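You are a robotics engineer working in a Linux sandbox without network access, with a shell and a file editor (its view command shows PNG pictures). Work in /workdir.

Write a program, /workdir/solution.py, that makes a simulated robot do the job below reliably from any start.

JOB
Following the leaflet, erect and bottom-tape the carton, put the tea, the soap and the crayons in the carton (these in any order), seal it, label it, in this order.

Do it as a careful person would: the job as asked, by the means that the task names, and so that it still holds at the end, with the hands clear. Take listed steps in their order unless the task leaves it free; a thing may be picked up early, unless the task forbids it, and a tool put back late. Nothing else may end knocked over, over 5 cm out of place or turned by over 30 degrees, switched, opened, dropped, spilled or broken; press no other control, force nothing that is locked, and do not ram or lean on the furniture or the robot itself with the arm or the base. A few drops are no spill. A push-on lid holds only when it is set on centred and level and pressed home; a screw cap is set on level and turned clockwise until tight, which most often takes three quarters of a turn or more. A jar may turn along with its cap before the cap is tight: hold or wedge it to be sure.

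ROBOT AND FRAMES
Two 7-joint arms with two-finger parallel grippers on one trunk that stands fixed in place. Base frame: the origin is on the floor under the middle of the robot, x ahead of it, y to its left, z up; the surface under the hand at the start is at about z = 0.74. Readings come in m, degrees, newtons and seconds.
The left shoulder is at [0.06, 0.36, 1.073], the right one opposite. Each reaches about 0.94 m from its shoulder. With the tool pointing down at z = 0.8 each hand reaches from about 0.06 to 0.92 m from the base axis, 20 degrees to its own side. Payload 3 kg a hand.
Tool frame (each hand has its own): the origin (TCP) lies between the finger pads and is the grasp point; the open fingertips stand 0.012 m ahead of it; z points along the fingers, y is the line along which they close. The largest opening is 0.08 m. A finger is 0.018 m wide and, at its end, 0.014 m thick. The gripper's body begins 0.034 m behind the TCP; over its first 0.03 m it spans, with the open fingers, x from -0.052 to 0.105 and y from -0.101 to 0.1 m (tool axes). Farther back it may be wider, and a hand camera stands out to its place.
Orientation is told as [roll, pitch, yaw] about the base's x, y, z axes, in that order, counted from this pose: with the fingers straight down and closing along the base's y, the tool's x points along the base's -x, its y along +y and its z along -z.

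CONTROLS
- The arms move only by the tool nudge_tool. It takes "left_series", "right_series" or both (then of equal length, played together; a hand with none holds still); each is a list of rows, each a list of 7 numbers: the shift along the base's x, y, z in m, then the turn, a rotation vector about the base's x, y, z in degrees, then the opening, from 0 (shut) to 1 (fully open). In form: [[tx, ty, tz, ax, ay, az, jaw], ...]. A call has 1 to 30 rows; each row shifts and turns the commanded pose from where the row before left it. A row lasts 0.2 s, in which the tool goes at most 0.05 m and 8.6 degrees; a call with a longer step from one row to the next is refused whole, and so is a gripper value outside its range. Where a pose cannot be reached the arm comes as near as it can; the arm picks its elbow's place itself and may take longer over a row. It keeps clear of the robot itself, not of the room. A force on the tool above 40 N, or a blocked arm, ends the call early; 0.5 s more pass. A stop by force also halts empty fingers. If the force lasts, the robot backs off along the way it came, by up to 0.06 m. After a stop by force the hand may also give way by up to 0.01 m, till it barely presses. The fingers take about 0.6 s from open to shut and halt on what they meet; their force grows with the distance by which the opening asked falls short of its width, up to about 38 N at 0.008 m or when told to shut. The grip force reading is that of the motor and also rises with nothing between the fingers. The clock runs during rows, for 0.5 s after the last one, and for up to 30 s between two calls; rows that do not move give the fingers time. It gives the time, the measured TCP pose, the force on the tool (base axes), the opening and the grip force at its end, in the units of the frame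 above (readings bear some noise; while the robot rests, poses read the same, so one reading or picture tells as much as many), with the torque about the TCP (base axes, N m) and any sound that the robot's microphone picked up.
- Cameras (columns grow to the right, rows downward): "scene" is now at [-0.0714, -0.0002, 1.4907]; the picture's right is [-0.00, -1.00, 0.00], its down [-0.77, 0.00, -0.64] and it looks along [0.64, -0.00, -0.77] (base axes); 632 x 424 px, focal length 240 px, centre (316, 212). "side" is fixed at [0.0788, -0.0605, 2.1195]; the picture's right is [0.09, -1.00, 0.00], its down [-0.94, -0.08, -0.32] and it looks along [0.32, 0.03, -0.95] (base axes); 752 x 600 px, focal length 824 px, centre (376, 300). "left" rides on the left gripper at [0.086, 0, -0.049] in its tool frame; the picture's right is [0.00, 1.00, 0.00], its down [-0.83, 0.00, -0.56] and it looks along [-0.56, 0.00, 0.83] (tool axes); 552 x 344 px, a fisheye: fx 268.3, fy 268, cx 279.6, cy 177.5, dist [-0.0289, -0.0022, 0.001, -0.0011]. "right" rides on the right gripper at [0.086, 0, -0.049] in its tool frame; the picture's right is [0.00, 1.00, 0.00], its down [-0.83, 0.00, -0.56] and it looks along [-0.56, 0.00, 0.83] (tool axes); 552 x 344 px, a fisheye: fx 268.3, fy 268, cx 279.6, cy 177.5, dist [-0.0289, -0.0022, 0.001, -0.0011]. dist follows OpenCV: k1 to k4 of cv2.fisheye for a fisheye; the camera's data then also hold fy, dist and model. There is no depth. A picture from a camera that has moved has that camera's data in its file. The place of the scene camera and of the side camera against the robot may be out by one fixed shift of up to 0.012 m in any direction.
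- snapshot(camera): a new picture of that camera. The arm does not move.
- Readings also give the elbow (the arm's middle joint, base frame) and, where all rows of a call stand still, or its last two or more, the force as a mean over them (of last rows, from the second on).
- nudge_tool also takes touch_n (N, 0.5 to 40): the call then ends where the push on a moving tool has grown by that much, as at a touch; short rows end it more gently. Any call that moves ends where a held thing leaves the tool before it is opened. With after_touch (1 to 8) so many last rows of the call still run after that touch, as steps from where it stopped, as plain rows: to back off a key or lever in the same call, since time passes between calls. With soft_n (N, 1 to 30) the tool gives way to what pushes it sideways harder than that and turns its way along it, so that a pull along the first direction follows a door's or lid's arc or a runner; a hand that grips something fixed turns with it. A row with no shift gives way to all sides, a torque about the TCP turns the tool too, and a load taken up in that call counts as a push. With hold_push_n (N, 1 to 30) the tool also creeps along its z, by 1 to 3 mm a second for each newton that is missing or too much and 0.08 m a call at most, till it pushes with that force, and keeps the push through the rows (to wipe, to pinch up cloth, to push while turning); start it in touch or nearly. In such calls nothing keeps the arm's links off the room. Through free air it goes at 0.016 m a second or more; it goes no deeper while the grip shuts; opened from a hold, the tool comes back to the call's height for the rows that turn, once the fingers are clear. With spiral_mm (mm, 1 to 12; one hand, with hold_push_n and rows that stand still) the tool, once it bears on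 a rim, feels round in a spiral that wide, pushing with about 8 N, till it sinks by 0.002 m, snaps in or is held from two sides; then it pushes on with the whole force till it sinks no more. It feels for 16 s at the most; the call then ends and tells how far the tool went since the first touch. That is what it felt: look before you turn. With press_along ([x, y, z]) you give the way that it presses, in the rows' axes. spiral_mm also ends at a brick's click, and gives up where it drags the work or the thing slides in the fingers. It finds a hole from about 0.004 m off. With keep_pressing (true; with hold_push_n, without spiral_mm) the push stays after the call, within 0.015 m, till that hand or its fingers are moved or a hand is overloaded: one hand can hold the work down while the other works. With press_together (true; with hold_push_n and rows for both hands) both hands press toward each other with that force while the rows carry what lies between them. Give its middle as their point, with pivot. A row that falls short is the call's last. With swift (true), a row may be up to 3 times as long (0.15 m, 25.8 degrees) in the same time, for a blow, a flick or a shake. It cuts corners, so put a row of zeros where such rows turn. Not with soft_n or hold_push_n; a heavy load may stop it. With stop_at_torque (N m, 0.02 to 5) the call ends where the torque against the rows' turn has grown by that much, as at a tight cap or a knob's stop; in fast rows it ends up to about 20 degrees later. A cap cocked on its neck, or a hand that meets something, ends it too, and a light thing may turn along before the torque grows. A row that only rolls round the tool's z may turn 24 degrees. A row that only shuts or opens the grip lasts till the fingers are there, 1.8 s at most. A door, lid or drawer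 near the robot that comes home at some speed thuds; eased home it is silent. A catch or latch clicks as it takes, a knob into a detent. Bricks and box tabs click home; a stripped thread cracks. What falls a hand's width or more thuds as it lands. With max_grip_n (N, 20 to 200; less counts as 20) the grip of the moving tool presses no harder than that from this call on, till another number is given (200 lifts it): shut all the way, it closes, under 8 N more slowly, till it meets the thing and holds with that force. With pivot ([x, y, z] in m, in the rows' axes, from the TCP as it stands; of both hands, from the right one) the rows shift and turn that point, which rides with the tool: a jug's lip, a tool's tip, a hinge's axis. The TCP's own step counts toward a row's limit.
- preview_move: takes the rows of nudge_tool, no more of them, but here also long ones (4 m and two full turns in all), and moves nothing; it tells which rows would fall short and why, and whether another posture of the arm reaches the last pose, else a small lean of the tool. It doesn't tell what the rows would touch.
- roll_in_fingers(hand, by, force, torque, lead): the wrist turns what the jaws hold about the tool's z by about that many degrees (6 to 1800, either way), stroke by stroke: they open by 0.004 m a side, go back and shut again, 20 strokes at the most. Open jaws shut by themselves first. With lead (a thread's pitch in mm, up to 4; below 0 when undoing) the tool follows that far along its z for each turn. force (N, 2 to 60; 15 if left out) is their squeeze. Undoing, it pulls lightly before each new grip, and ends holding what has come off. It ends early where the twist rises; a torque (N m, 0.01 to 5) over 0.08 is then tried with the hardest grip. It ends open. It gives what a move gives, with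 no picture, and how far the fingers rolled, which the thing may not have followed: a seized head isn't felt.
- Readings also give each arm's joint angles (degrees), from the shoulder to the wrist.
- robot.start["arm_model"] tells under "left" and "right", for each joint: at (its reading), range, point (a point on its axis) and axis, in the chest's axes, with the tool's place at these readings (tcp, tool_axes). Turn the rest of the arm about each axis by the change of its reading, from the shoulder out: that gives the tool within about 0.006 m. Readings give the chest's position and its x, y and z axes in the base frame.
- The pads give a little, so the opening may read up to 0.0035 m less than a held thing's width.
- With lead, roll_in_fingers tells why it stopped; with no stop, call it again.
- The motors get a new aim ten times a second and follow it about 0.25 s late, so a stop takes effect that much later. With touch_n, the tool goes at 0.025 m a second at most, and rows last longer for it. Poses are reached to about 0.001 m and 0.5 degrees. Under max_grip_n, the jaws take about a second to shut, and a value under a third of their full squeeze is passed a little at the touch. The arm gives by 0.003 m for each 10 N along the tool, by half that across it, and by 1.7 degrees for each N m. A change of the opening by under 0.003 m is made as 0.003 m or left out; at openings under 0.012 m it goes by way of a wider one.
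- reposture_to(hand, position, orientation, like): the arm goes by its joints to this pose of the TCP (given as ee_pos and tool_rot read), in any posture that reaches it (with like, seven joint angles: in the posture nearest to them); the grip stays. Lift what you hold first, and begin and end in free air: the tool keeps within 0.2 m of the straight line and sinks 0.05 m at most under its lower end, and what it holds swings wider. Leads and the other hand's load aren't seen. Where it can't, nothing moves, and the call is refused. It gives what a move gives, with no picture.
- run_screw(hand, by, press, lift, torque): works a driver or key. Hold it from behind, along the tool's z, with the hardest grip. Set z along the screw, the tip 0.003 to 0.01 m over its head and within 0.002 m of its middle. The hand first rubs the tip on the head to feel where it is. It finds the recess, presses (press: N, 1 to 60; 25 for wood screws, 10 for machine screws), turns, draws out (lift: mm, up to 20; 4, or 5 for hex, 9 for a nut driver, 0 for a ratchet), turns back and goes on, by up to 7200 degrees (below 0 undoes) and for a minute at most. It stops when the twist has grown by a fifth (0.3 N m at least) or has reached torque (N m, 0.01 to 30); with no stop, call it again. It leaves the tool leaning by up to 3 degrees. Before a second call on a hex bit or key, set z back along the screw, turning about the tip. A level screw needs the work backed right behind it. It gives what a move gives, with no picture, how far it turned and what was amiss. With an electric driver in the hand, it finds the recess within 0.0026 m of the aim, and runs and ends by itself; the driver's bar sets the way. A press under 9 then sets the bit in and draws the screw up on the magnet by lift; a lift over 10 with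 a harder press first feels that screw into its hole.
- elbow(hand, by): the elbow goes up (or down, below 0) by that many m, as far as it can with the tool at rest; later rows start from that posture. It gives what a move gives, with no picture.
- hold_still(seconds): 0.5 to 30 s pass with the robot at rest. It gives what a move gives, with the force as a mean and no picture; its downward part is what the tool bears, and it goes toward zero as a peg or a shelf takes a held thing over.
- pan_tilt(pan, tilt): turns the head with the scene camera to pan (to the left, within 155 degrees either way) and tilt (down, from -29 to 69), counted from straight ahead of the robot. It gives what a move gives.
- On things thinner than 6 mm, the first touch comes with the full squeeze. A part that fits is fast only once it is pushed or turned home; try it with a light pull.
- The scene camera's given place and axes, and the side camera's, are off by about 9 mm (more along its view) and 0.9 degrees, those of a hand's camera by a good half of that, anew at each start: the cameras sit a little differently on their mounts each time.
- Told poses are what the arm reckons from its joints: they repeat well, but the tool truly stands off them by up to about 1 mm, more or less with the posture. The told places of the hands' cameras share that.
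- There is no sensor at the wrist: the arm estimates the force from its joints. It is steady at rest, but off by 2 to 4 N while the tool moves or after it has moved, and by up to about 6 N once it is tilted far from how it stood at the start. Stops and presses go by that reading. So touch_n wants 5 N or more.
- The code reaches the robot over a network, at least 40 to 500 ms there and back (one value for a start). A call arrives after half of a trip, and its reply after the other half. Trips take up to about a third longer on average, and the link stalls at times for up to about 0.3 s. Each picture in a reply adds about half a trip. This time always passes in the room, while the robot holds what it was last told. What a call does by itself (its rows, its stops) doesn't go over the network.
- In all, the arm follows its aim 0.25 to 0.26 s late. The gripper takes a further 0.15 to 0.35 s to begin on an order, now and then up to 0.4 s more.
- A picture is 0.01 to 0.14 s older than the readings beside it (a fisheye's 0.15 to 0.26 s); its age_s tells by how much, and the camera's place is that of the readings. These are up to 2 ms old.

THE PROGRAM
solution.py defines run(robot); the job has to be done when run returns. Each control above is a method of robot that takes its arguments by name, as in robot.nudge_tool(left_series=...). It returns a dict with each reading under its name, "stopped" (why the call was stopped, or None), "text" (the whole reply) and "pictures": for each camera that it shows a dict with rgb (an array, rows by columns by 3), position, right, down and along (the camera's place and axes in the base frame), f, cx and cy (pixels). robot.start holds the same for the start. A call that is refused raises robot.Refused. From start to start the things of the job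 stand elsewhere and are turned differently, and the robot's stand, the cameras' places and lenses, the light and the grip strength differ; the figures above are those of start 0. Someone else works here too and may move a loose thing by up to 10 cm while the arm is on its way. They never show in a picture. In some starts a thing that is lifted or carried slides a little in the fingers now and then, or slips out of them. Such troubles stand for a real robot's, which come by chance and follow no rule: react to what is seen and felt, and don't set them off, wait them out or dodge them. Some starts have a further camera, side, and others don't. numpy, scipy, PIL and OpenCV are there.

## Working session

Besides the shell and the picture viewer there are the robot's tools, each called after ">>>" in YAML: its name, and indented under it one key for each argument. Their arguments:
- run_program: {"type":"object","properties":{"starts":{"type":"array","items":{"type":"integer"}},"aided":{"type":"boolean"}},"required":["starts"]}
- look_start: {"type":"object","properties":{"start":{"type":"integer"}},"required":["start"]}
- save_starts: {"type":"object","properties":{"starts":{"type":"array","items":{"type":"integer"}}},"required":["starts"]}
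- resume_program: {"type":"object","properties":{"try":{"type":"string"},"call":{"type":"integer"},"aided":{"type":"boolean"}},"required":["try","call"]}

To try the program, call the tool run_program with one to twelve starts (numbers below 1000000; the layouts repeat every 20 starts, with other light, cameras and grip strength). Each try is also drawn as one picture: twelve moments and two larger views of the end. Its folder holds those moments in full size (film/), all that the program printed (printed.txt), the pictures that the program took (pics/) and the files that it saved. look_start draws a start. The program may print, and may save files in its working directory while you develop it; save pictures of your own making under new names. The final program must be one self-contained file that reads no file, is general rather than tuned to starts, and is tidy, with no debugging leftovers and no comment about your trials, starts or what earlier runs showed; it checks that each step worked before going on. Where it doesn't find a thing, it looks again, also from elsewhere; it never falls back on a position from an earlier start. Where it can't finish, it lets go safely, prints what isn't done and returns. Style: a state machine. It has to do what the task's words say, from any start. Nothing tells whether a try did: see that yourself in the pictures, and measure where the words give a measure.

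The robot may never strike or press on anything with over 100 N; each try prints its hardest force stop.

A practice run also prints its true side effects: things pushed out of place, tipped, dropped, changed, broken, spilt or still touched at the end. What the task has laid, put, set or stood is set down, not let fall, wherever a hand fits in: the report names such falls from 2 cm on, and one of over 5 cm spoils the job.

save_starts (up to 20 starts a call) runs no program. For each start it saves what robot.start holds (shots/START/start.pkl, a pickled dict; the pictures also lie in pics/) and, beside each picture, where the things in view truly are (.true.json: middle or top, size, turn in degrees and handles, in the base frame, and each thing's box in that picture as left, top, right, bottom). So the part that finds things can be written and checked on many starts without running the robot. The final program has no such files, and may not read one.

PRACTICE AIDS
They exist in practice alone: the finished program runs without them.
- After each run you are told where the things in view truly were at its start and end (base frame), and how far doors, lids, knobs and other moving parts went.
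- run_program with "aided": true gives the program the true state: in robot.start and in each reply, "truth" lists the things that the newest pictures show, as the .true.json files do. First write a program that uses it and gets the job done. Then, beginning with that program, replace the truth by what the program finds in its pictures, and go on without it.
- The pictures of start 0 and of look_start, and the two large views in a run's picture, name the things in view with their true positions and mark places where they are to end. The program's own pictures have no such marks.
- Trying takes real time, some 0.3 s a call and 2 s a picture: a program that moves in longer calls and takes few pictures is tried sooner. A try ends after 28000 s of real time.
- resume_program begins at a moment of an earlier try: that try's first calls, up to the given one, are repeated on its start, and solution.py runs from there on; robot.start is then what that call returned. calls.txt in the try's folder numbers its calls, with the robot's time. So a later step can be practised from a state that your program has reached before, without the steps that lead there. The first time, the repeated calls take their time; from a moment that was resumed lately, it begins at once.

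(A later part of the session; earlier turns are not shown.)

View /tmp/a.png

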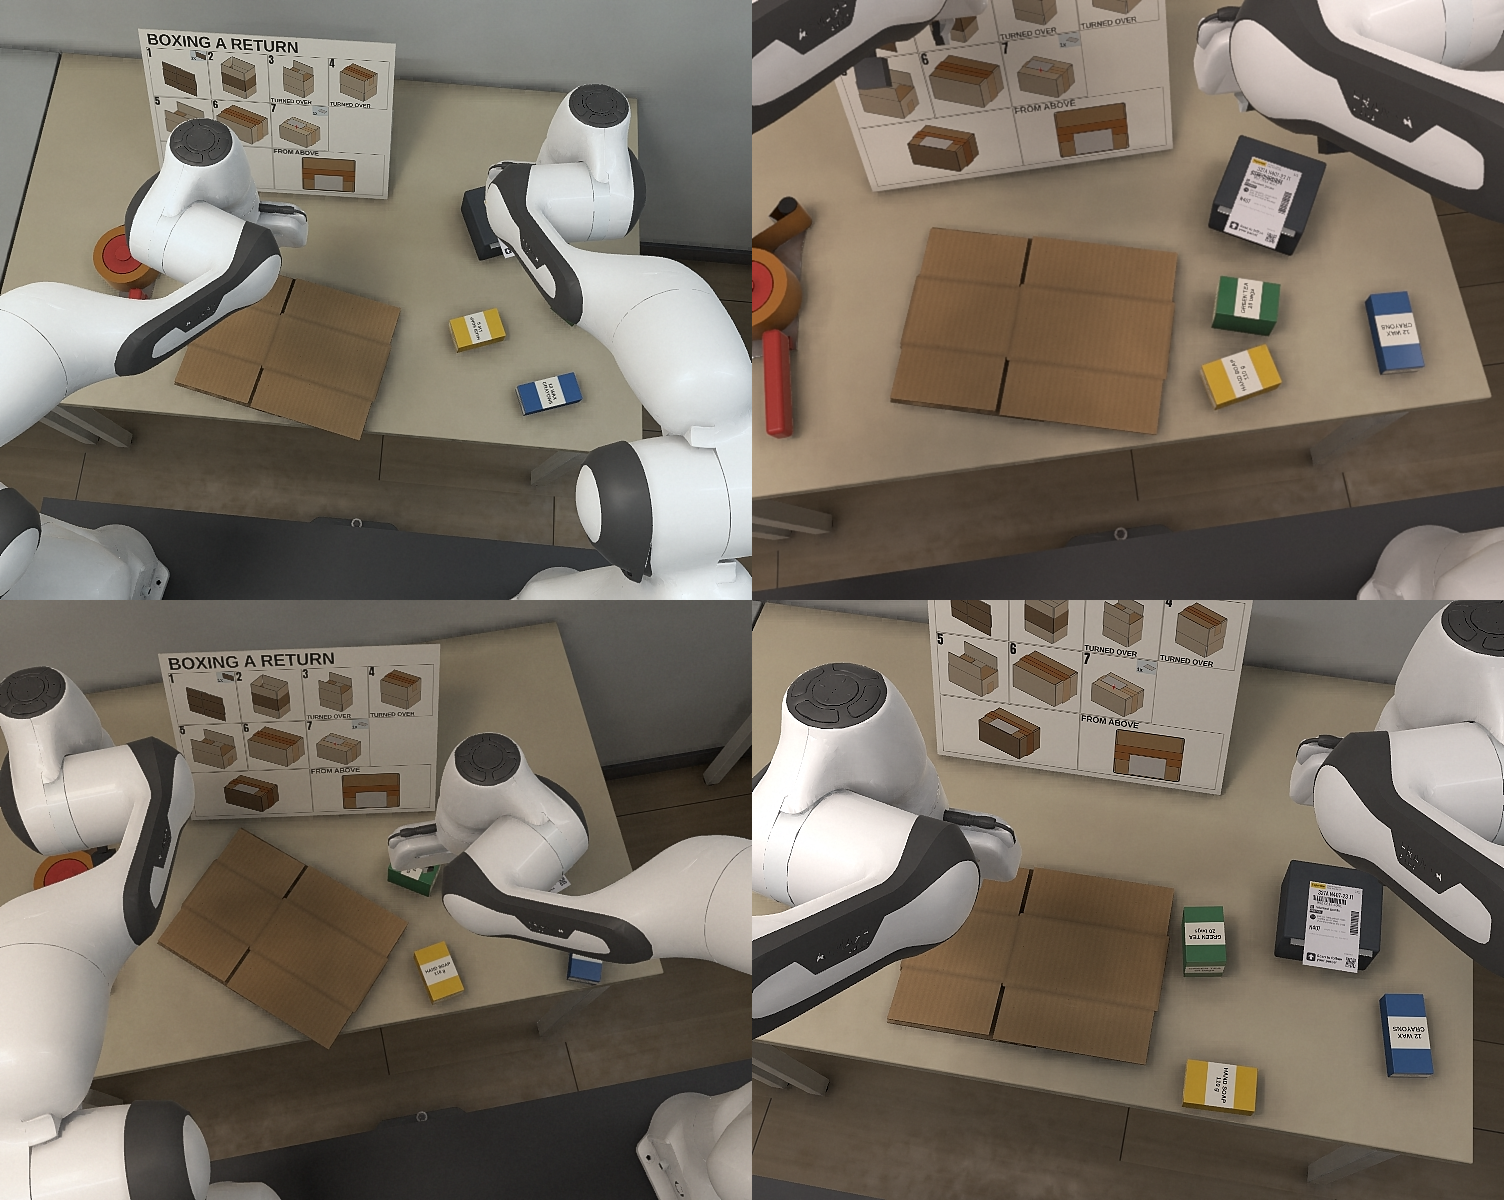

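```bash
cd /workdir; python3 -c "
from PIL import Image
ims=[Image.open(f'shots/{i}/pics/000_side.png').resize((451,360)) for i in range(20)]
W=Image.new('RGB',(451*4,360*4))
for k in range(16): W.paste(ims[k+4],((k%4)*451,(k//4)*360))
W.save('/tmp/a.png')
import json,glob,pickle
names=set()
for i in range(20):
    T={}
    for f in glob.glob(f'shots/{i}/pics/*.true.json'):
        for t in json.load(open(f))['things']: T[t['name']]=t
    names|=set(T)
    s=pickle.load(open(f'shots/{i}/start.pkl','rb'))
    print(i, s['left_ee_pos'], s['right_ee_pos'], s['head pan, tilt'], s['chest position'])
    for n in T:
        if 'flap' in n or 'wall' in n: continue
        t=T[n]; print('    ',n,t.get('centre',t.get('top')),t.get('size'),t.get('yaw'), t.get('handles',''))
print(names)
"
```

```text
0 [0.5209, 0.1736, 1.0407] [0.622, -0.2705, 1.0209] [-0.1, 50.3] [-0.0001, -0.0001, 1.0731]
     tea [0.581, -0.371, 0.77] [0.05, 0.075, 0.06] 52.0 
     carton inside [0.425, 0.201, 0.813] [0.188, 0.128] -102.0 
     soap [0.509, -0.199, 0.757] [0.052, 0.085, 0.034] 20.0 
     crayons [0.409, -0.327, 0.754] [0.048, 0.1, 0.028] -161.0 
     return waybill [0.69, -0.245, 0.815] [0.066, 0.113, 0.0] -68.0 
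     label feeder [0.714, -0.235, 0.777] [0.12, 0.118, 0.075] -68.0 
1 [0.637, 0.151, 1.0756] [0.5245, -0.2271, 1.0701] [-4.1, 54.1] [-0.0, 0.0001, 1.073]
     tea [0.42, -0.2, 0.77] [0.05, 0.075, 0.06] -17.0 
     carton inside [0.413, 0.143, 0.813] [0.188, 0.128] -105.0 
     soap [0.334, -0.179, 0.757] [0.052, 0.085, 0.034] 11.0 
     crayons [0.365, -0.383, 0.754] [0.048, 0.1, 0.028] 88.0 
     return waybill [0.541, -0.24, 0.815] [0.066, 0.113, 0.0] -119.0 
     leaflet [0.765, 0.065, 0.873] [0.42, 0.193, 0.265] -88.0 
     label feeder [0.564, -0.253, 0.777] [0.12, 0.118, 0.075] -119.0 
     red tape gun [0.485, 0.408, 0.769] [0.307, 0.125, 0.058] 4.0 [[0.393, 0.385, 0.769]]
2 [0.587, 0.3783, 1.0761] [0.4812, -0.0618, 0.9896] [4.8, 53.3] [0.0, 0.0, 1.0731]
     tea [0.558, -0.021, 0.77] [0.05, 0.075, 0.06] -33.0 
     carton inside [0.51, 0.291, 0.813] [0.188, 0.128] -132.0 
     soap [0.382, -0.026, 0.757] [0.052, 0.085, 0.034] -80.0 
     crayons [0.375, -0.27, 0.754] [0.048, 0.1, 0.028] 69.0 
     return waybill [0.513, -0.205, 0.815] [0.066, 0.113, 0.0] -69.0 
     label feeder [0.538, -0.195, 0.777] [0.12, 0.118, 0.075] -69.0 
     red tape gun [0.596, 0.525, 0.769] [0.307, 0.125, 0.058] 2.0 [[0.504, 0.504, 0.769]]
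3 [0.4726, 0.2581, 1.0068] [0.5958, -0.19, 1.0239] [-0.6, 52.8] [-0.0, 0.0002, 1.0729]
     tea [0.534, -0.035, 0.77] [0.05, 0.075, 0.06] 101.0 
     carton inside [0.445, 0.25, 0.813] [0.188, 0.128] -90.0 
     soap [0.355, -0.08, 0.757] [0.052, 0.085, 0.034] -178.0 
     crayons [0.459, -0.301, 0.754] [0.048, 0.1, 0.028] 99.0 
     return waybill [0.565, -0.19, 0.815] [0.066, 0.113, 0.0] -90.0 
     label feeder [0.591, -0.19, 0.777] [0.12, 0.118, 0.075] -90.0 
4 [0.4568, 0.404, 1.0211] [0.4847, -0.0134, 1.0865] [4.7, 49.2] [0.0, 0.0, 1.0728]
     carton [0.559, 0.389, 0.742] [0.2, 0.101, 0.004] 0.0 
     tea [0.534, 0.15, 0.77] [0.05, 0.075, 0.06] 125.0 
     carton inside [0.559, 0.345, 0.813] [0.188, 0.128] 0.0 
     soap [0.57, 0.039, 0.757] [0.052, 0.085, 0.034] -109.0 
     crayons [0.454, -0.15, 0.754] [0.048, 0.1, 0.028] 48.0 
     return waybill [0.602, -0.144, 0.815] [0.066, 0.113, 0.0] -65.0 
     label feeder [0.626, -0.133, 0.777] [0.12, 0.118, 0.075] -65.0 
     red tape gun [0.648, 0.632, 0.769] [0.307, 0.125, 0.058] 2.0 [[0.555, 0.611, 0.769]]
5 [0.6029, 0.2893, 1.0676] [0.5186, -0.1913, 1.0381] [-5.8, 48.5] [0.0, -0.0001, 1.073]
     tea [0.694, -0.08, 0.77] [0.05, 0.075, 0.06] 84.0 
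     carton inside [0.527, 0.257, 0.813] [0.188, 0.128] -108.0 
     soap [0.446, -0.202, 0.757] [0.052, 0.085, 0.034] -64.0 
     crayons [0.468, -0.385, 0.754] [0.048, 0.1, 0.028] -136.0 
     return waybill [0.615, -0.24, 0.815] [0.066, 0.113, 0.0] -90.0 
     label feeder [0.641, -0.24, 0.777] [0.12, 0.118, 0.075] -90.0 
     red tape gun [0.584, 0.454, 0.769] [0.307, 0.125, 0.058] 10.0 [[0.495, 0.421, 0.769]]
6 [0.4725, 0.2374, 1.0611] [0.5058, -0.151, 0.9952] [-5.7, 55.1] [0.0, 0.0002, 1.073]
     tea [0.306, -0.112, 0.77] [0.05, 0.075, 0.06] 101.0 
     carton inside [0.393, 0.232, 0.813] [0.188, 0.128] -111.0 
     soap [0.299, -0.223, 0.757] [0.052, 0.085, 0.034] -1.0 
     crayons [0.378, -0.338, 0.754] [0.048, 0.1, 0.028] 12.0 
     return waybill [0.505, -0.139, 0.815] [0.066, 0.113, 0.0] -93.0 
     label feeder [0.532, -0.14, 0.777] [0.12, 0.118, 0.075] -93.0 
     red tape gun [0.458, 0.442, 0.769] [0.307, 0.125, 0.058] -1.0 [[0.364, 0.427, 0.769]]
7 [0.6442, 0.2732, 1.0233] [0.5112, -0.208, 1.0072] [-7.5, 50.8] [0.0001, 0.0, 1.0731]
     carton [0.506, 0.152, 0.742] [0.2, 0.101, 0.004] -104.0 
     tea [0.468, -0.125, 0.77] [0.05, 0.075, 0.06] -87.0 
     carton inside [0.463, 0.163, 0.813] [0.188, 0.128] -104.0 
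     soap [0.399, -0.213, 0.757] [0.052, 0.085, 0.034] -78.0 
     crayons [0.408, -0.337, 0.754] [0.048, 0.1, 0.028] 113.0 
     return waybill [0.566, -0.345, 0.815] [0.066, 0.113, 0.0] -71.0 
     red tape gun [0.567, 0.356, 0.769] [0.307, 0.125, 0.058] 6.0 [[0.476, 0.329, 0.769]]
     label feeder [0.591, -0.337, 0.777] [0.12, 0.118, 0.075] -71.0 
8 [0.4188, 0.3546, 1.0515] [0.5933, -0.0244, 1.0396] [2.9, 53.0] [0.0002, 0.0002, 1.0728]
     carton [0.484, 0.354, 0.742] [0.2, 0.101, 0.004] -3.0 
     tea [0.412, -0.183, 0.77] [0.05, 0.075, 0.06] 117.0 
     carton inside [0.482, 0.309, 0.813] [0.188, 0.128] -3.0 
     soap [0.493, 0.098, 0.757] [0.052, 0.085, 0.034] -126.0 
     crayons [0.385, 0.07, 0.754] [0.048, 0.1, 0.028] 18.0 
     return waybill [0.538, -0.064, 0.815] [0.066, 0.113, 0.0] -108.0 
     label feeder [0.563, -0.072, 0.777] [0.12, 0.118, 0.075] -108.0 
9 [0.4983, 0.2947, 1.0459] [0.6599, -0.2063, 0.9948] [4.0, 51.5] [-0.0001, 0.0001, 1.073]
     tea [0.517, -0.103, 0.77] [0.05, 0.075, 0.06] -28.0 
     carton inside [0.524, 0.219, 0.813] [0.188, 0.128] -79.0 
     soap [0.39, -0.129, 0.757] [0.052, 0.085, 0.034] -82.0 
     crayons [0.483, -0.244, 0.754] [0.048, 0.1, 0.028] 70.0 
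     return waybill [0.655, -0.103, 0.815] [0.066, 0.113, 0.0] -81.0 
     label feeder [0.681, -0.099, 0.777] [0.12, 0.118, 0.075] -81.0 
     red tape gun [0.567, 0.502, 0.769] [0.307, 0.125, 0.058] 23.0 [[0.488, 0.45, 0.769]]
10 [0.4932, 0.2802, 0.9862] [0.5819, -0.2137, 1.0596] [1.7, 49.2] [0.0001, -0.0, 1.0729]
     tea [0.734, -0.096, 0.77] [0.05, 0.075, 0.06] 19.0 
     carton inside [0.594, 0.245, 0.813] [0.188, 0.128] -88.0 
     soap [0.515, -0.2, 0.757] [0.052, 0.085, 0.034] -90.0 
     crayons [0.497, -0.355, 0.754] [0.048, 0.1, 0.028] -38.0 
     return waybill [0.665, -0.24, 0.815] [0.066, 0.113, 0.0] -90.0 
     label feeder [0.691, -0.24, 0.777] [0.12, 0.118, 0.075] -90.0 
     red tape gun [0.634, 0.454, 0.769] [0.307, 0.125, 0.058] 10.0 [[0.545, 0.421, 0.769]]
11 [0.3546, 0.3844, 1.0799] [0.6094, 0.008, 1.0292] [8.3, 50.9] [-0.0, -0.0, 1.073]
     tea [0.57, 0.043, 0.77] [0.05, 0.075, 0.06] 74.0 
     carton inside [0.509, 0.436, 0.813] [0.188, 0.128] -124.0 
     soap [0.445, -0.042, 0.757] [0.052, 0.085, 0.034] -42.0 
     crayons [0.564, -0.207, 0.754] [0.048, 0.1, 0.028] -105.0 
     return waybill [0.586, -0.089, 0.815] [0.066, 0.113, 0.0] -92.0 
     label feeder [0.613, -0.089, 0.777] [0.12, 0.118, 0.075] -92.0 
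     leaflet [0.829, 0.289, 0.873] [0.42, 0.193, 0.265] -108.0 
12 [0.5189, 0.2136, 0.9947] [0.5115, -0.1887, 1.0739] [-0.4, 47.1] [-0.0001, 0.0002, 1.0732]
     tea [0.657, -0.116, 0.77] [0.05, 0.075, 0.06] 36.0 
     carton inside [0.545, 0.2, 0.813] [0.188, 0.128] -90.0 
     soap [0.569, -0.256, 0.757] [0.052, 0.085, 0.034] 23.0 
     crayons [0.522, -0.099, 0.754] [0.048, 0.1, 0.028] -78.0 
     return waybill [0.665, -0.24, 0.815] [0.066, 0.113, 0.0] -90.0 
     label feeder [0.691, -0.24, 0.777] [0.12, 0.118, 0.075] -90.0 
13 [0.4959, 0.3686, 0.9946] [0.6853, -0.1212, 0.9926] [4.4, 46.2] [0.0, -0.0, 1.073]
     carton [0.638, 0.242, 0.742] [0.2, 0.101, 0.004] 93.0 
     tea [0.61, 0.072, 0.77] [0.05, 0.075, 0.06] -47.0 
     carton inside [0.682, 0.245, 0.813] [0.188, 0.128] 93.0 
     soap [0.554, -0.193, 0.757] [0.052, 0.085, 0.034] 145.0 
     crayons [0.536, -0.05, 0.754] [0.048, 0.1, 0.028] 23.0 
     return waybill [0.664, -0.109, 0.815] [0.066, 0.113, 0.0] -89.0 
     label feeder [0.691, -0.108, 0.777] [0.12, 0.118, 0.075] -89.0 
     red tape gun [0.603, 0.587, 0.769] [0.307, 0.125, 0.058] 12.0 [[0.515, 0.55, 0.769]]
14 [0.5716, 0.2522, 1.0721] [0.5571, -0.1938, 1.0751] [-1.7, 51.3] [0.0001, -0.0, 1.0732]
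     carton [0.456, 0.254, 0.742] [0.2, 0.101, 0.004] -6.0 
     tea [0.515, -0.09, 0.77] [0.05, 0.075, 0.06] 55.0 
     carton inside [0.451, 0.209, 0.813] [0.188, 0.128] -6.0 
     soap [0.623, -0.059, 0.757] [0.052, 0.085, 0.034] 162.0 
     crayons [0.444, -0.225, 0.754] [0.048, 0.1, 0.028] -91.0 
     return waybill [0.59, -0.257, 0.815] [0.066, 0.113, 0.0] -111.0 
     label feeder [0.615, -0.266, 0.777] [0.12, 0.118, 0.075] -111.0 
15 [0.5729, 0.3726, 1.0458] [0.4808, -0.0669, 1.0184] [-2.7, 51.7] [-0.0001, 0.0001, 1.073]
     tea [0.499, -0.058, 0.77] [0.05, 0.075, 0.06] 86.0 
     carton inside [0.496, 0.282, 0.813] [0.188, 0.128] -141.0 
     soap [0.364, -0.069, 0.757] [0.052, 0.085, 0.034] -91.0 
     crayons [0.354, -0.272, 0.754] [0.048, 0.1, 0.028] -43.0 
     return waybill [0.583, -0.201, 0.815] [0.066, 0.113, 0.0] -72.0 
     label feeder [0.608, -0.193, 0.777] [0.12, 0.118, 0.075] -72.0 
     red tape gun [0.497, 0.483, 0.769] [0.307, 0.125, 0.058] 12.0 [[0.409, 0.448, 0.769]]
     leaflet [0.808, 0.236, 0.873] [0.42, 0.193, 0.265] -83.0 
16 [0.4487, 0.2785, 1.0846] [0.6197, -0.1339, 1.0697] [2.0, 50.3] [0.0, 0.0001, 1.0732]
     carton [0.506, 0.292, 0.742] [0.2, 0.101, 0.004] -4.0 
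     tea [0.621, -0.004, 0.77] [0.05, 0.075, 0.06] 48.0 
     carton inside [0.503, 0.248, 0.813] [0.188, 0.128] -4.0 
     soap [0.419, 0.041, 0.757] [0.052, 0.085, 0.034] -17.0 
     crayons [0.443, -0.099, 0.754] [0.048, 0.1, 0.028] -70.0 
     return waybill [0.504, -0.304, 0.815] [0.066, 0.113, 0.0] -114.0 
     label feeder [0.528, -0.315, 0.777] [0.12, 0.118, 0.075] -114.0 
     leaflet [0.907, 0.011, 0.873] [0.42, 0.193, 0.265] -82.0 
17 [0.544, 0.3381, 1.0326] [0.5398, -0.1307, 1.0351] [2.0, 56.0] [0.0001, 0.0002, 1.0731]
     carton [0.388, 0.231, 0.742] [0.2, 0.101, 0.004] -99.0 
     tea [0.497, -0.058, 0.77] [0.05, 0.075, 0.06] 77.0 
     carton inside [0.344, 0.238, 0.813] [0.188, 0.128] -99.0 
     soap [0.341, -0.126, 0.757] [0.052, 0.085, 0.034] 133.0 
     crayons [0.335, -0.311, 0.754] [0.048, 0.1, 0.028] -4.0 
     return waybill [0.507, -0.213, 0.815] [0.066, 0.113, 0.0] -102.0 
     label feeder [0.533, -0.219, 0.777] [0.12, 0.118, 0.075] -102.0 
     leaflet [0.722, 0.163, 0.873] [0.42, 0.193, 0.265] -96.0 
     red tape gun [0.451, 0.509, 0.769] [0.307, 0.125, 0.058] 3.0 [[0.358, 0.488, 0.769]]
18 [0.5757, 0.2061, 1.0063] [0.5859, -0.176, 1.0468] [-0.4, 49.9] [0.0, 0.0001, 1.0729]
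     tea [0.591, -0.108, 0.77] [0.05, 0.075, 0.06] 54.0 
     carton inside [0.395, 0.192, 0.813] [0.188, 0.128] -96.0 
     soap [0.438, -0.129, 0.757] [0.052, 0.085, 0.034] -141.0 
     crayons [0.484, -0.317, 0.754] [0.048, 0.1, 0.028] -113.0 
     return waybill [0.632, -0.262, 0.815] [0.066, 0.113, 0.0] -59.0 
     label feeder [0.655, -0.248, 0.777] [0.12, 0.118, 0.075] -59.0 
     leaflet [0.806, 0.083, 0.873] [0.42, 0.193, 0.265] -97.0 
     red tape gun [0.537, 0.446, 0.769] [0.307, 0.125, 0.058] 16.0 [[0.452, 0.403, 0.769]]
19 [0.5305, 0.4157, 1.0236] [0.4816, -0.0593, 1.0264] [11.0, 55.3] [0.0, -0.0, 1.073]
     tea [0.355, 0.012, 0.77] [0.05, 0.075, 0.06] 58.0 
     carton inside [0.413, 0.331, 0.813] [0.188, 0.128] -110.0 
     soap [0.573, -0.003, 0.757] [0.052, 0.085, 0.034] 156.0 
     crayons [0.342, -0.205, 0.754] [0.048, 0.1, 0.028] 17.0 
     return waybill [0.496, -0.146, 0.815] [0.066, 0.113, 0.0] -108.0 
     label feeder [0.521, -0.154, 0.777] [0.12, 0.118, 0.075] -108.0 
     red tape gun [0.473, 0.599, 0.769] [0.307, 0.125, 0.058] -4.0 [[0.379, 0.589, 0.769]]
{'carton back bottom flap', 'soap', 'carton right wall', 'leaflet', 'tea', 'carton', 'label feeder', 'carton back top flap', 'crayons', 'carton back wall', 'carton front bottom flap', 'carton right top flap', 'red tape gun', 'carton left wall', 'carton inside', 'return waybill', 'carton left top flap', 'carton left bottom flap', 'carton right bottom flap', 'carton front top flap'}
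```

View /tmp/a.png

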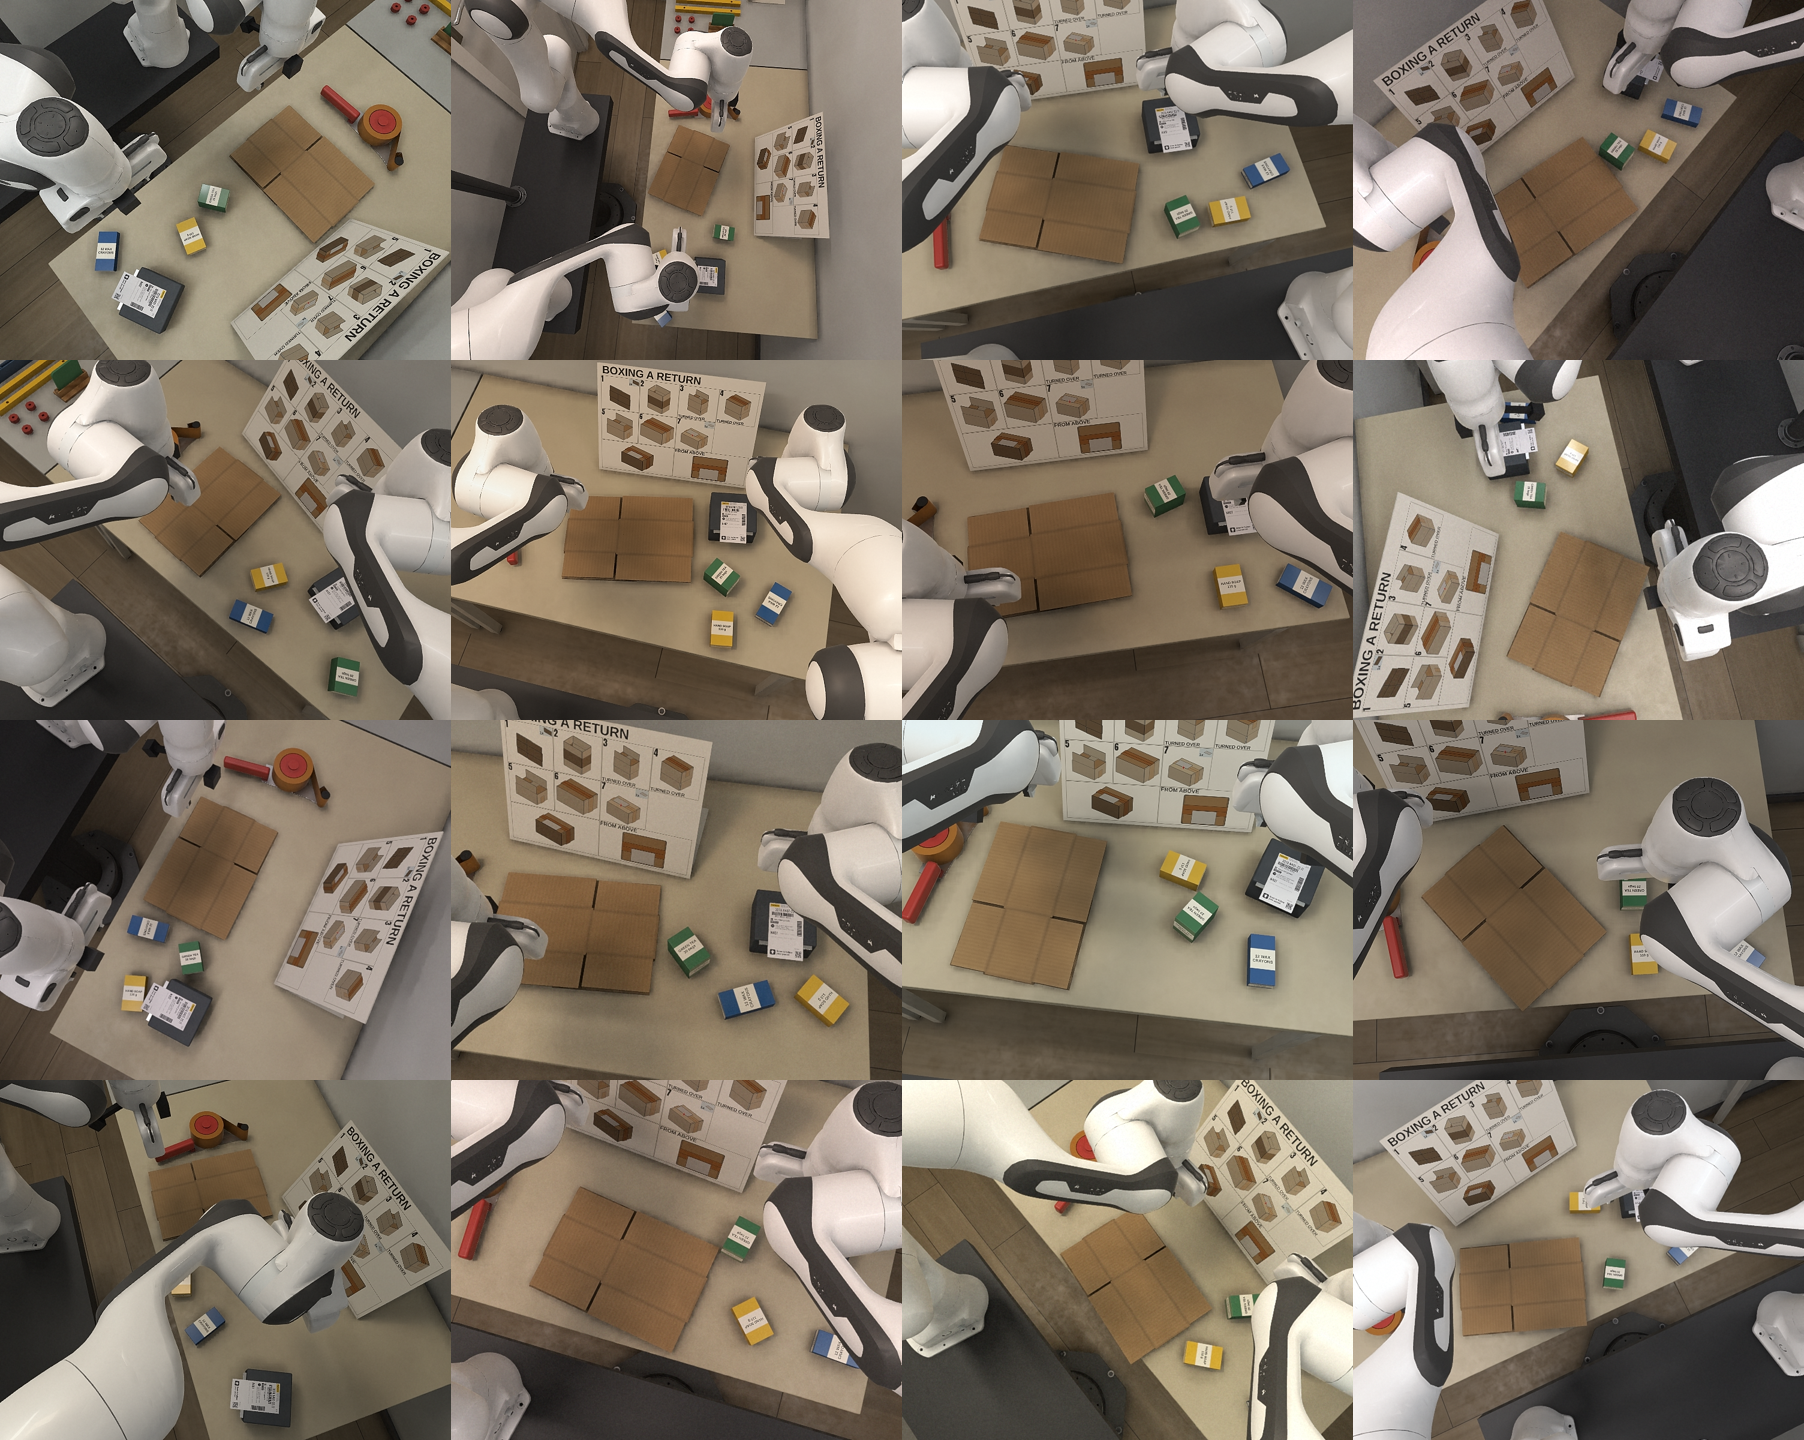

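```bash
cd /workdir; python3 -c "
from PIL import Image
a=Image.open('shots/3/pics/000_side.png').crop((170,0,510,200)).resize((1360,800),Image.LANCZOS)
b=Image.open('shots/13/pics/000_side.png').crop((70,0,450,270)).resize((1330,945),Image.LANCZOS)
W=Image.new('RGB',(1360,1745)); W.paste(a,(0,0)); W.paste(b,(0,800)); W.save('/tmp/a.png')
import json,glob
for i in (1,4,7,13):
    T={}
    for f in glob.glob(f'shots/{i}/pics/*.true.json'):
        for t in json.load(open(f))['things']: T[t['name']]=t
    for n in T:
        if n in ('red tape gun','carton','leaflet'): print(T[n])
"
```

```text
{'name': 'leaflet', 'centre': [0.765, 0.065, 0.873], 'size': [0.42, 0.193, 0.265], 'yaw': -88.0, 'tilt': 0, 'foot_top_z': [0.74, 1.005], 'box': [50, 97, 388, 319]}
{'name': 'red tape gun', 'centre': [0.485, 0.408, 0.769], 'size': [0.307, 0.125, 0.058], 'yaw': 4.0, 'tilt': 0, 'foot_top_z': [0.74, 0.798], 'handles': [[0.393, 0.385, 0.769]], 'box': [354, -107, 527, 118]}
{'name': 'carton', 'centre': [0.559, 0.389, 0.742], 'size': [0.2, 0.101, 0.004], 'yaw': 0.0, 'tilt': 0, 'foot_top_z': [0.74, 0.743]}
{'name': 'red tape gun', 'centre': [0.648, 0.632, 0.769], 'size': [0.307, 0.125, 0.058], 'yaw': 2.0, 'tilt': 0, 'foot_top_z': [0.74, 0.798], 'handles': [[0.555, 0.611, 0.769]], 'box': [362, 119, 445, 281]}
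{'name': 'carton', 'centre': [0.506, 0.152, 0.742], 'size': [0.2, 0.101, 0.004], 'yaw': -104.0, 'tilt': 0, 'foot_top_z': [0.74, 0.743], 'box': [122, -64, 268, 54]}
{'name': 'red tape gun', 'centre': [0.567, 0.356, 0.769], 'size': [0.307, 0.125, 0.058], 'yaw': 6.0, 'tilt': 0, 'foot_top_z': [0.74, 0.798], 'handles': [[0.476, 0.329, 0.769]], 'box': [294, -96, 423, 166]}
{'name': 'carton', 'centre': [0.638, 0.242, 0.742], 'size': [0.2, 0.101, 0.004], 'yaw': 93.0, 'tilt': 0, 'foot_top_z': [0.74, 0.743]}
{'name': 'red tape gun', 'centre': [0.603, 0.587, 0.769], 'size': [0.307, 0.125, 0.058], 'yaw': 12.0, 'tilt': 0, 'foot_top_z': [0.74, 0.798], 'handles': [[0.515, 0.55, 0.769]], 'box': [376, 69, 462, 265]}
```

View /tmp/a.png

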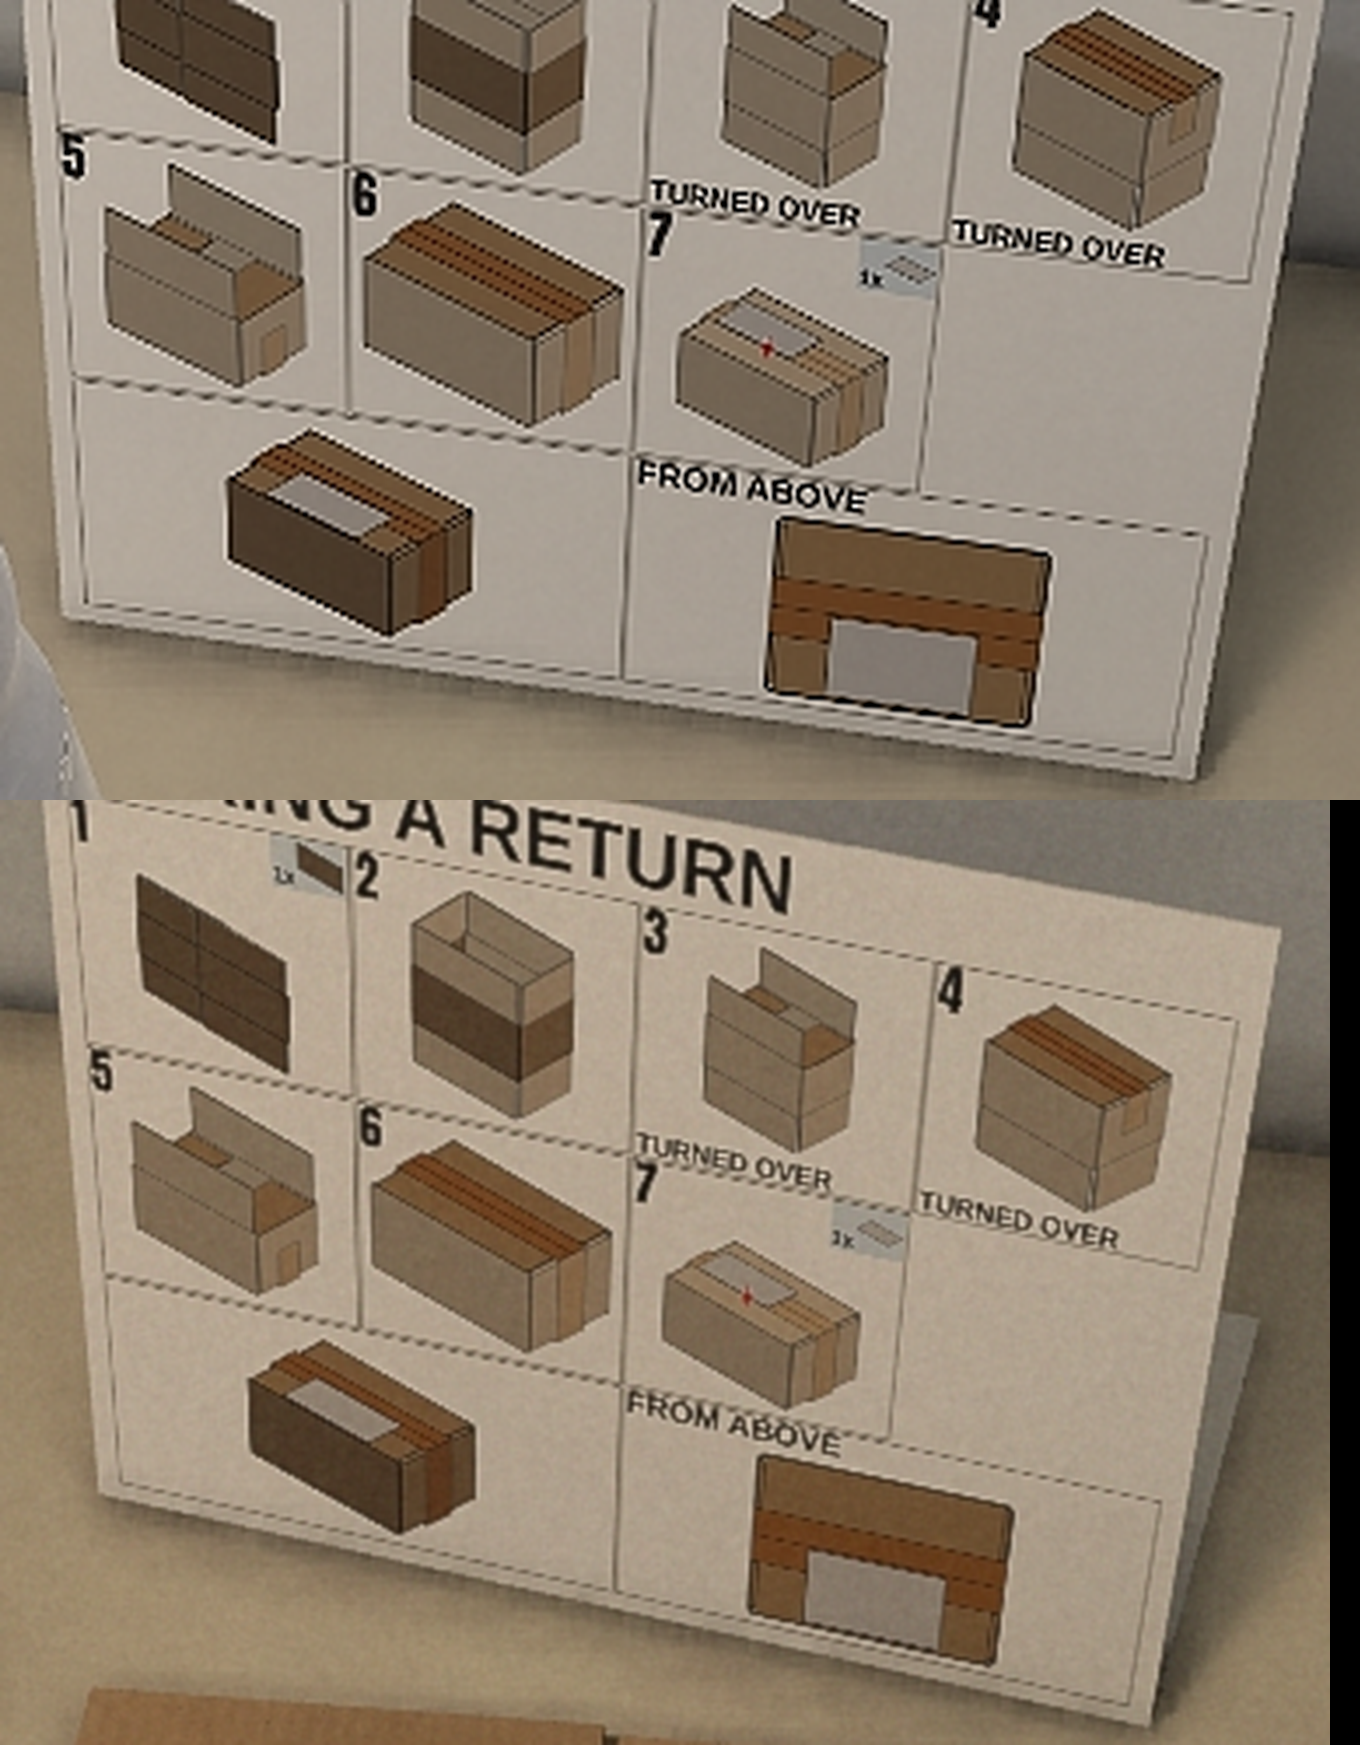

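```bash
mkdir -p /workdir/dev && cd /workdir/dev && cat > base0.py <<'EOF'
import numpy as np, cv2, pickle
from scipy.spatial.transform import Rotation as Rot
R0 = np.diag([-1.0, 1.0, -1.0])
def rpy(r, p, y): return Rot.from_euler('xyz', [r, p, y], degrees=True).as_matrix() @ R0
def unit(v):
    v = np.asarray(v, float); return v / np.linalg.norm(v)
CAM_P = np.array([0.086, 0, -0.049]); CAM_R = np.array([[0, 1, 0], [-0.827, 0, -0.562], [-0.562, 0, 0.827]]).T
def look_pose(eye, target, down):
    al = unit(np.array(target) - eye); d = np.array(down, float); d = unit(d - al * (d @ al)); r = np.cross(d, al)
    R = np.stack([r, d, al], 1) @ CAM_R.T
    R = Rot.from_matrix(R).as_matrix()
    return np.array(eye) - R @ CAM_P, R
class Bot:
    def __init__(s, robot):
        s.r = robot; s.last = robot.start; s.jaw = {h: robot.start[h + '_width'] / 0.08 for h in ('left', 'right')}
        s.jaw = {h: min(1, v) for h, v in s.jaw.items()}
    def pose(s, h): return np.array(s.last[h + '_ee_pos']), rpy(*s.last[h + '_tool_rot'])
    def move(s, h, p, R=None, jaw=None, step=0.045, astep=8, **kw):
        p0, Ra = s.pose(h)
        if R is None: R = Ra
        if jaw is not None: s.jaw[h] = jaw
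        d = np.array(p) - p0; rv = Rot.from_matrix(R @ Ra.T).as_rotvec(degrees=True)
        n = int(max(1, np.ceil(np.linalg.norm(d) / step), np.ceil(np.linalg.norm(rv) / astep)))
        rows = [[*map(float, d / n), *map(float, rv / n), float(s.jaw[h])]] * n
        while rows:
            s.last = s.r.nudge_tool(**{h + '_series': rows[:30]}, **kw); rows = rows[30:]
            if s.last['stopped']: print('STOP', s.last['stopped']); break
        p1, R1 = s.pose(h)
        print(h, 'err', np.round(p1 - p, 4), round(np.degrees(Rot.from_matrix(R @ R1.T).magnitude()), 1), s.last[h + '_joint angles'])
        return s.last
EOF
cat > e1.py <<'EOF'
def run(robot):
    import time
    b = Bot(robot)
    print(robot.start.keys()); print(dir(robot))
    print(robot.start.get('truth'))
    g = np.array([0.634, 0.454, 0.769])
    t = time.time()
    r = b.move('left', *look_pose(g + [0, 0, 0.26], g, [1, 0, 0])); print(r['text'], r.keys(), r['pictures'].keys(), time.time() - t)
    r = robot.snapshot(camera='left'); print(r['text'], r.keys(), time.time() - t)
    h = g + [0.09, 0, 0]
    b.move('left', *look_pose(h + [0, -0.01, 0.19], h + [0, -0.01, 0], [1, 0, 0])); robot.snapshot(camera='left')
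    b.move('left', *look_pose(h + [-0.02, -0.13, 0.14], h, [1, 0.2, 0.2])); robot.snapshot(camera='left')
    b.move('left', *look_pose(h + [0.0, -0.17, 0.14], h, [0, 1, 1])); robot.snapshot(camera='left')
    b.move('left', h + [0, -0.15, 0.04], rpy(0, 0, 90)); robot.snapshot(camera='left')
    b.move('left', h + [0, -0.15, 0.14], rpy(0, 0, 90))
    b.move('left', h + [0.1, -0.09, 0.14], rpy(0, 0, 135))
    b.move('left', h + [0.1, -0.09, 0.04], rpy(0, 0, 135)); robot.snapshot(camera='left')
    b.move('left', h + [0.1, -0.09, 0.14], rpy(0, 0, 135))
    b.move('left', h + [0, 0, 0.14], rpy(0, 0, 0))
    b.move('left', h + [0, 0.11, 0.1], rpy(0, 0, -80)); robot.snapshot(camera='left')
    f = np.array([0.665, -0.24, 0.815])
    b.move('right', *look_pose(f + [0, 0, 0.19], f, [1, 0, 0])); robot.snapshot(camera='right')
    b.move('right', f + [-0.12, 0, 0.01], rpy(0, 0, 0)); robot.snapshot(camera='right')
    b.move('right', f + [-0.11, 0, -0.02], rpy(0, -20, 0)); robot.snapshot(camera='right')
    b.move('right', f + [-0.12, 0, 0.1], rpy(0, 0, 0))
    b.move('right', f + [0, -0.13, 0.1], rpy(0, 0, 90))
    b.move('right', f + [0, -0.13, -0.02], rpy(0, 0, 90)); robot.snapshot(camera='right')
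    b.move('right', f + [0, -0.13, 0.2], rpy(0, 0, 90))
    b.move('left', [0.7, 0.3, 1.0], rpy(0, 0, 0))
    b.move('left', [0.75, 0.2, 1.0], rpy(0, -30, 0)); robot.snapshot(camera='left')
    b.move('left', [0.43, 0.2, 0.9], rpy(0, 0, 0)); robot.snapshot(camera='left')
    b.move('left', [0.47, 0.25, 0.78], rpy(0, 0, 0)); robot.snapshot(camera='left')
    robot.snapshot(camera='scene')
    print(time.time() - t)
EOF
cat base0.py e1.py > ../solution.py
```

```text
(no output)
```

>>> run_program:
  starts: [10]
  aided: true

```text
start 10: the program ran to its end; ended at 44 s after 37 calls; force stops 0; side effects: none; picture: runs/002_start10/film.png
truly, at the start (base frame, m): tea middle [0.734, -0.096, 0.77], turned 19.0 degrees; carton inside top [0.594, 0.245, 0.813], turned -88.0 degrees; soap middle [0.515, -0.2, 0.757], turned -90.0 degrees; crayons middle [0.497, -0.355, 0.754], turned -38.0 degrees; return waybill middle [0.665, -0.24, 0.815], turned -90.0 degrees; carton left bottom flap middle [0.555, 0.274, 0.748], turned to 0.0 degrees (shut 90.0, open 0.0); carton front bottom flap middle [0.552, 0.244, 0.742], turned to 0.0 degrees (shut 90.0, open 0.0); carton left wall middle [0.637, 0.277, 0.748], turned to 2.0 degrees (shut 90.0, open 0.0); carton back bottom flap middle [0.557, 0.104, 0.751], turned to 0.0 degrees (shut 90.0, open 0.0); label feeder middle [0.691, -0.24, 0.777], turned -90.0 degrees; carton right bottom flap middle [0.562, 0.074, 0.744], turned to -0.0 degrees (shut 90.0, open 0.0); red tape gun middle [0.634, 0.454, 0.769], turned 10.0 degrees; carton back wall middle [0.644, 0.107, 0.751], turned to 178.0 degrees (shut 90.0, open 0.0); carton left top flap middle [0.72, 0.28, 0.748], turned to 0.0 degrees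 (shut 90.0, open 0.0); carton front top flap middle [0.725, 0.25, 0.742], turned to 0.0 degrees (shut 90.0, open 0.0); carton right wall middle [0.645, 0.077, 0.744], turned to 2.0 degrees (shut 90.0, open 0.0)
truly, at the end (base frame, m): carton middle [0.639, 0.247, 0.742], turned -88.0 degrees; tea middle [0.734, -0.096, 0.77], turned 19.0 degrees; carton inside top [0.594, 0.245, 0.813], turned -88.0 degrees; soap middle [0.515, -0.2, 0.757], turned -90.0 degrees; crayons middle [0.497, -0.355, 0.754], turned -38.0 degrees; return waybill middle [0.665, -0.24, 0.815], turned -90.0 degrees; carton front bottom flap middle [0.552, 0.244, 0.742], turned to 0.0 degrees (shut 90.0, open 0.0); carton left bottom flap middle [0.555, 0.274, 0.748], turned to 0.0 degrees (shut 90.0, open 0.0); carton back bottom flap middle [0.557, 0.104, 0.751], turned to 0.0 degrees (shut 90.0, open 0.0); carton left wall middle [0.637, 0.277, 0.748], turned to 2.0 degrees (shut 90.0, open 0.0); carton right bottom flap middle [0.562, 0.074, 0.744], turned to -0.0 degrees (shut 90.0, open 0.0); carton back wall middle [0.644, 0.107, 0.751], turned to 178.0 degrees (shut 90.0, open 0.0); carton right wall middle [0.645, 0.077, 0.744], turned to 2.0 degrees (shut 90.0, open 0.0); carton left top flap middle [0.72, 0.28, 0.748], turned to 0.0 degrees (shut 90.0, open 0.0); carton front top flap middle [0.725, 0.25, 0.742], turned to 0.0 degrees (shut 90.0, open 0.0); label feeder middle [0.691, -0.24, 0.777], turned -90.0 degrees
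truly, parts that move: carton left bottom flap turns from 90 (shut) to 0 (open) degrees: 0 at the start, 0 to 0 on the way, 0 at the end; carton front bottom flap turns from 90 (shut) to 0 (open) degrees: 0 at the start, 0 to 0 on the way, 0 at the end; carton left wall turns from 90 (shut) to 0 (open) degrees: 2 at the start, 2 to 2 on the way, 2 at the end; carton back bottom flap turns from 90 (shut) to 0 (open) degrees: 0 at the start, 0 to 0 on the way, 0 at the end; carton right bottom flap turns from 90 (shut) to 0 (open) degrees: -0 at the start, -0 to -0 on the way, -0 at the end; carton back wall turns from 90 (shut) to 0 (open) degrees: 178 at the start, 178 to 178 on the way, 178 at the end; carton left top flap turns from 90 (shut) to 0 (open) degrees: 0 at the start, 0 to 0 on the way, 0 at the end; carton front top flap turns from 90 (shut) to 0 (open) degrees: 0 at the start, 0 to 0 on the way, 0 at the end
 of: [220.0, -140.0]
chest position: [-0.0003, -0.0004, 1.0729]
chest axes: [[1.0, 0.0, 0.0005], [0.0, 1.0, 0.0004], [-0.0005, -0.0004, 1.0]]
head pan, tilt: [1.7, 49.2] dict_keys(['stopped', 'text', 'time_s', 'left_ee_pos', 'left_tool_rot', 'left_wrist_force', 'left_ft_torque', 'left_width', 'left_grasp_force', 'left_joint angles', 'left_elbow', 'right_ee_pos', 'right_tool_rot', 'right_wrist_force', 'right_ft_torque', 'right_width', 'right_grasp_force', 'right_joint angles', 'right_elbow', "left joints allow a turn about the tool's z of", 'chest position', 'chest axes', 'head pan, tilt', 'truth', 'pictures']) dict_keys([]) 0.9504079818725586
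taken dict_keys(['stopped', 'text', 'taken', 'truth', 'pictures']) 2.5244648456573486
left err [-0.0383  0.0044  0.0287] 0.2 [-5.4, 70.6, -3.1, 28.8, -1.1, 114.5, -7.4]
left err [ 0.0003 -0.0005 -0.0005] 0.2 [11.5, 72.1, -15.4, 37.1, -13.5, 102.4, 29.2]
left err [-0.0005  0.0004 -0.0006] 0.3 [23.1, 35.8, -24.6, 100.4, -2.7, 47.3, 94.4]
left err [0.0013 0.0004 0.001 ] 0.5 [16.2, 41.8, -12.5, 98.9, 12.1, 40.6, 87.4]
left err [-0.0006 -0.001  -0.0003] 0.2 [17.6, 31.6, -14.5, 99.6, 9.9, 50.1, 89.0]
left err [-0.0003  0.0013  0.0002] 0.2 [25.2, 58.6, -43.4, 64.9, 38.6, 69.9, 118.9]
left err [ 0.0002 -0.0013  0.0001] 0.1 [23.1, 66.6, -39.0, 63.8, 40.7, 62.2, 118.6]
left err [-0.0003  0.0002  0.    ] 0.5 [25.0, 58.9, -43.3, 64.2, 38.6, 70.6, 118.6]
left err [-0.0005  0.0004 -0.0003] 0.1 [14.1, 34.3, -25.7, 98.2, 18.1, 51.6, -18.9]
left err [ 0.      0.0004 -0.0002] 0.5 [-7.2, 39.7, -11.7, 92.1, 9.2, 49.1, -102.1]
right err [-0.0002 -0.0001 -0.0007] 0.1 [7.4, 57.0, 2.7, 51.1, 3.2, 105.7, 9.6]
right err [-0.0001  0.0003  0.0006] 0.2 [12.2, 18.1, 1.6, 137.4, -1.0, 24.2, 14.5]
right err [ 0.0006 -0.0003 -0.0001] 0.3 [29.2, 25.9, -16.0, 144.3, -11.1, -8.6, 27.3]
right err [-0.0003  0.0001  0.0002] 0.2 [13.4, 5.8, 0.5, 137.2, -0.3, 36.8, 14.1]
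right err [-0.0003 -0.0001  0.0001] 0.1 [-5.8, 20.9, 5.0, 114.9, -2.7, 44.4, -89.2]
right err [0.0005 0.0006 0.0007] 0.1 [-5.2, 34.6, 4.2, 114.0, -4.7, 31.6, -87.6]
right err [-0.0005  0.     -0.0013] 0.1 [-7.2, 12.9, 6.7, 110.5, -1.9, 56.7, -89.6]
left err [-0.0002  0.0008 -0.0009] 0.4 [26.1, 21.7, -23.3, 102.0, 9.6, 58.4, -0.4]
left err [-0.0003 -0.0004  0.    ] 0.3 [38.1, 23.6, -25.7, 111.1, 5.5, 18.5, 11.8]
left err [0.0011 0.0003 0.0005] 0.5 [47.1, -6.7, -24.7, 155.5, -6.1, 30.4, 28.0]
left err [-0.0013  0.     -0.0009] 0.6 [37.7, 20.0, -17.2, 148.7, 28.0, 13.7, -5.9]
36.41008114814758
```

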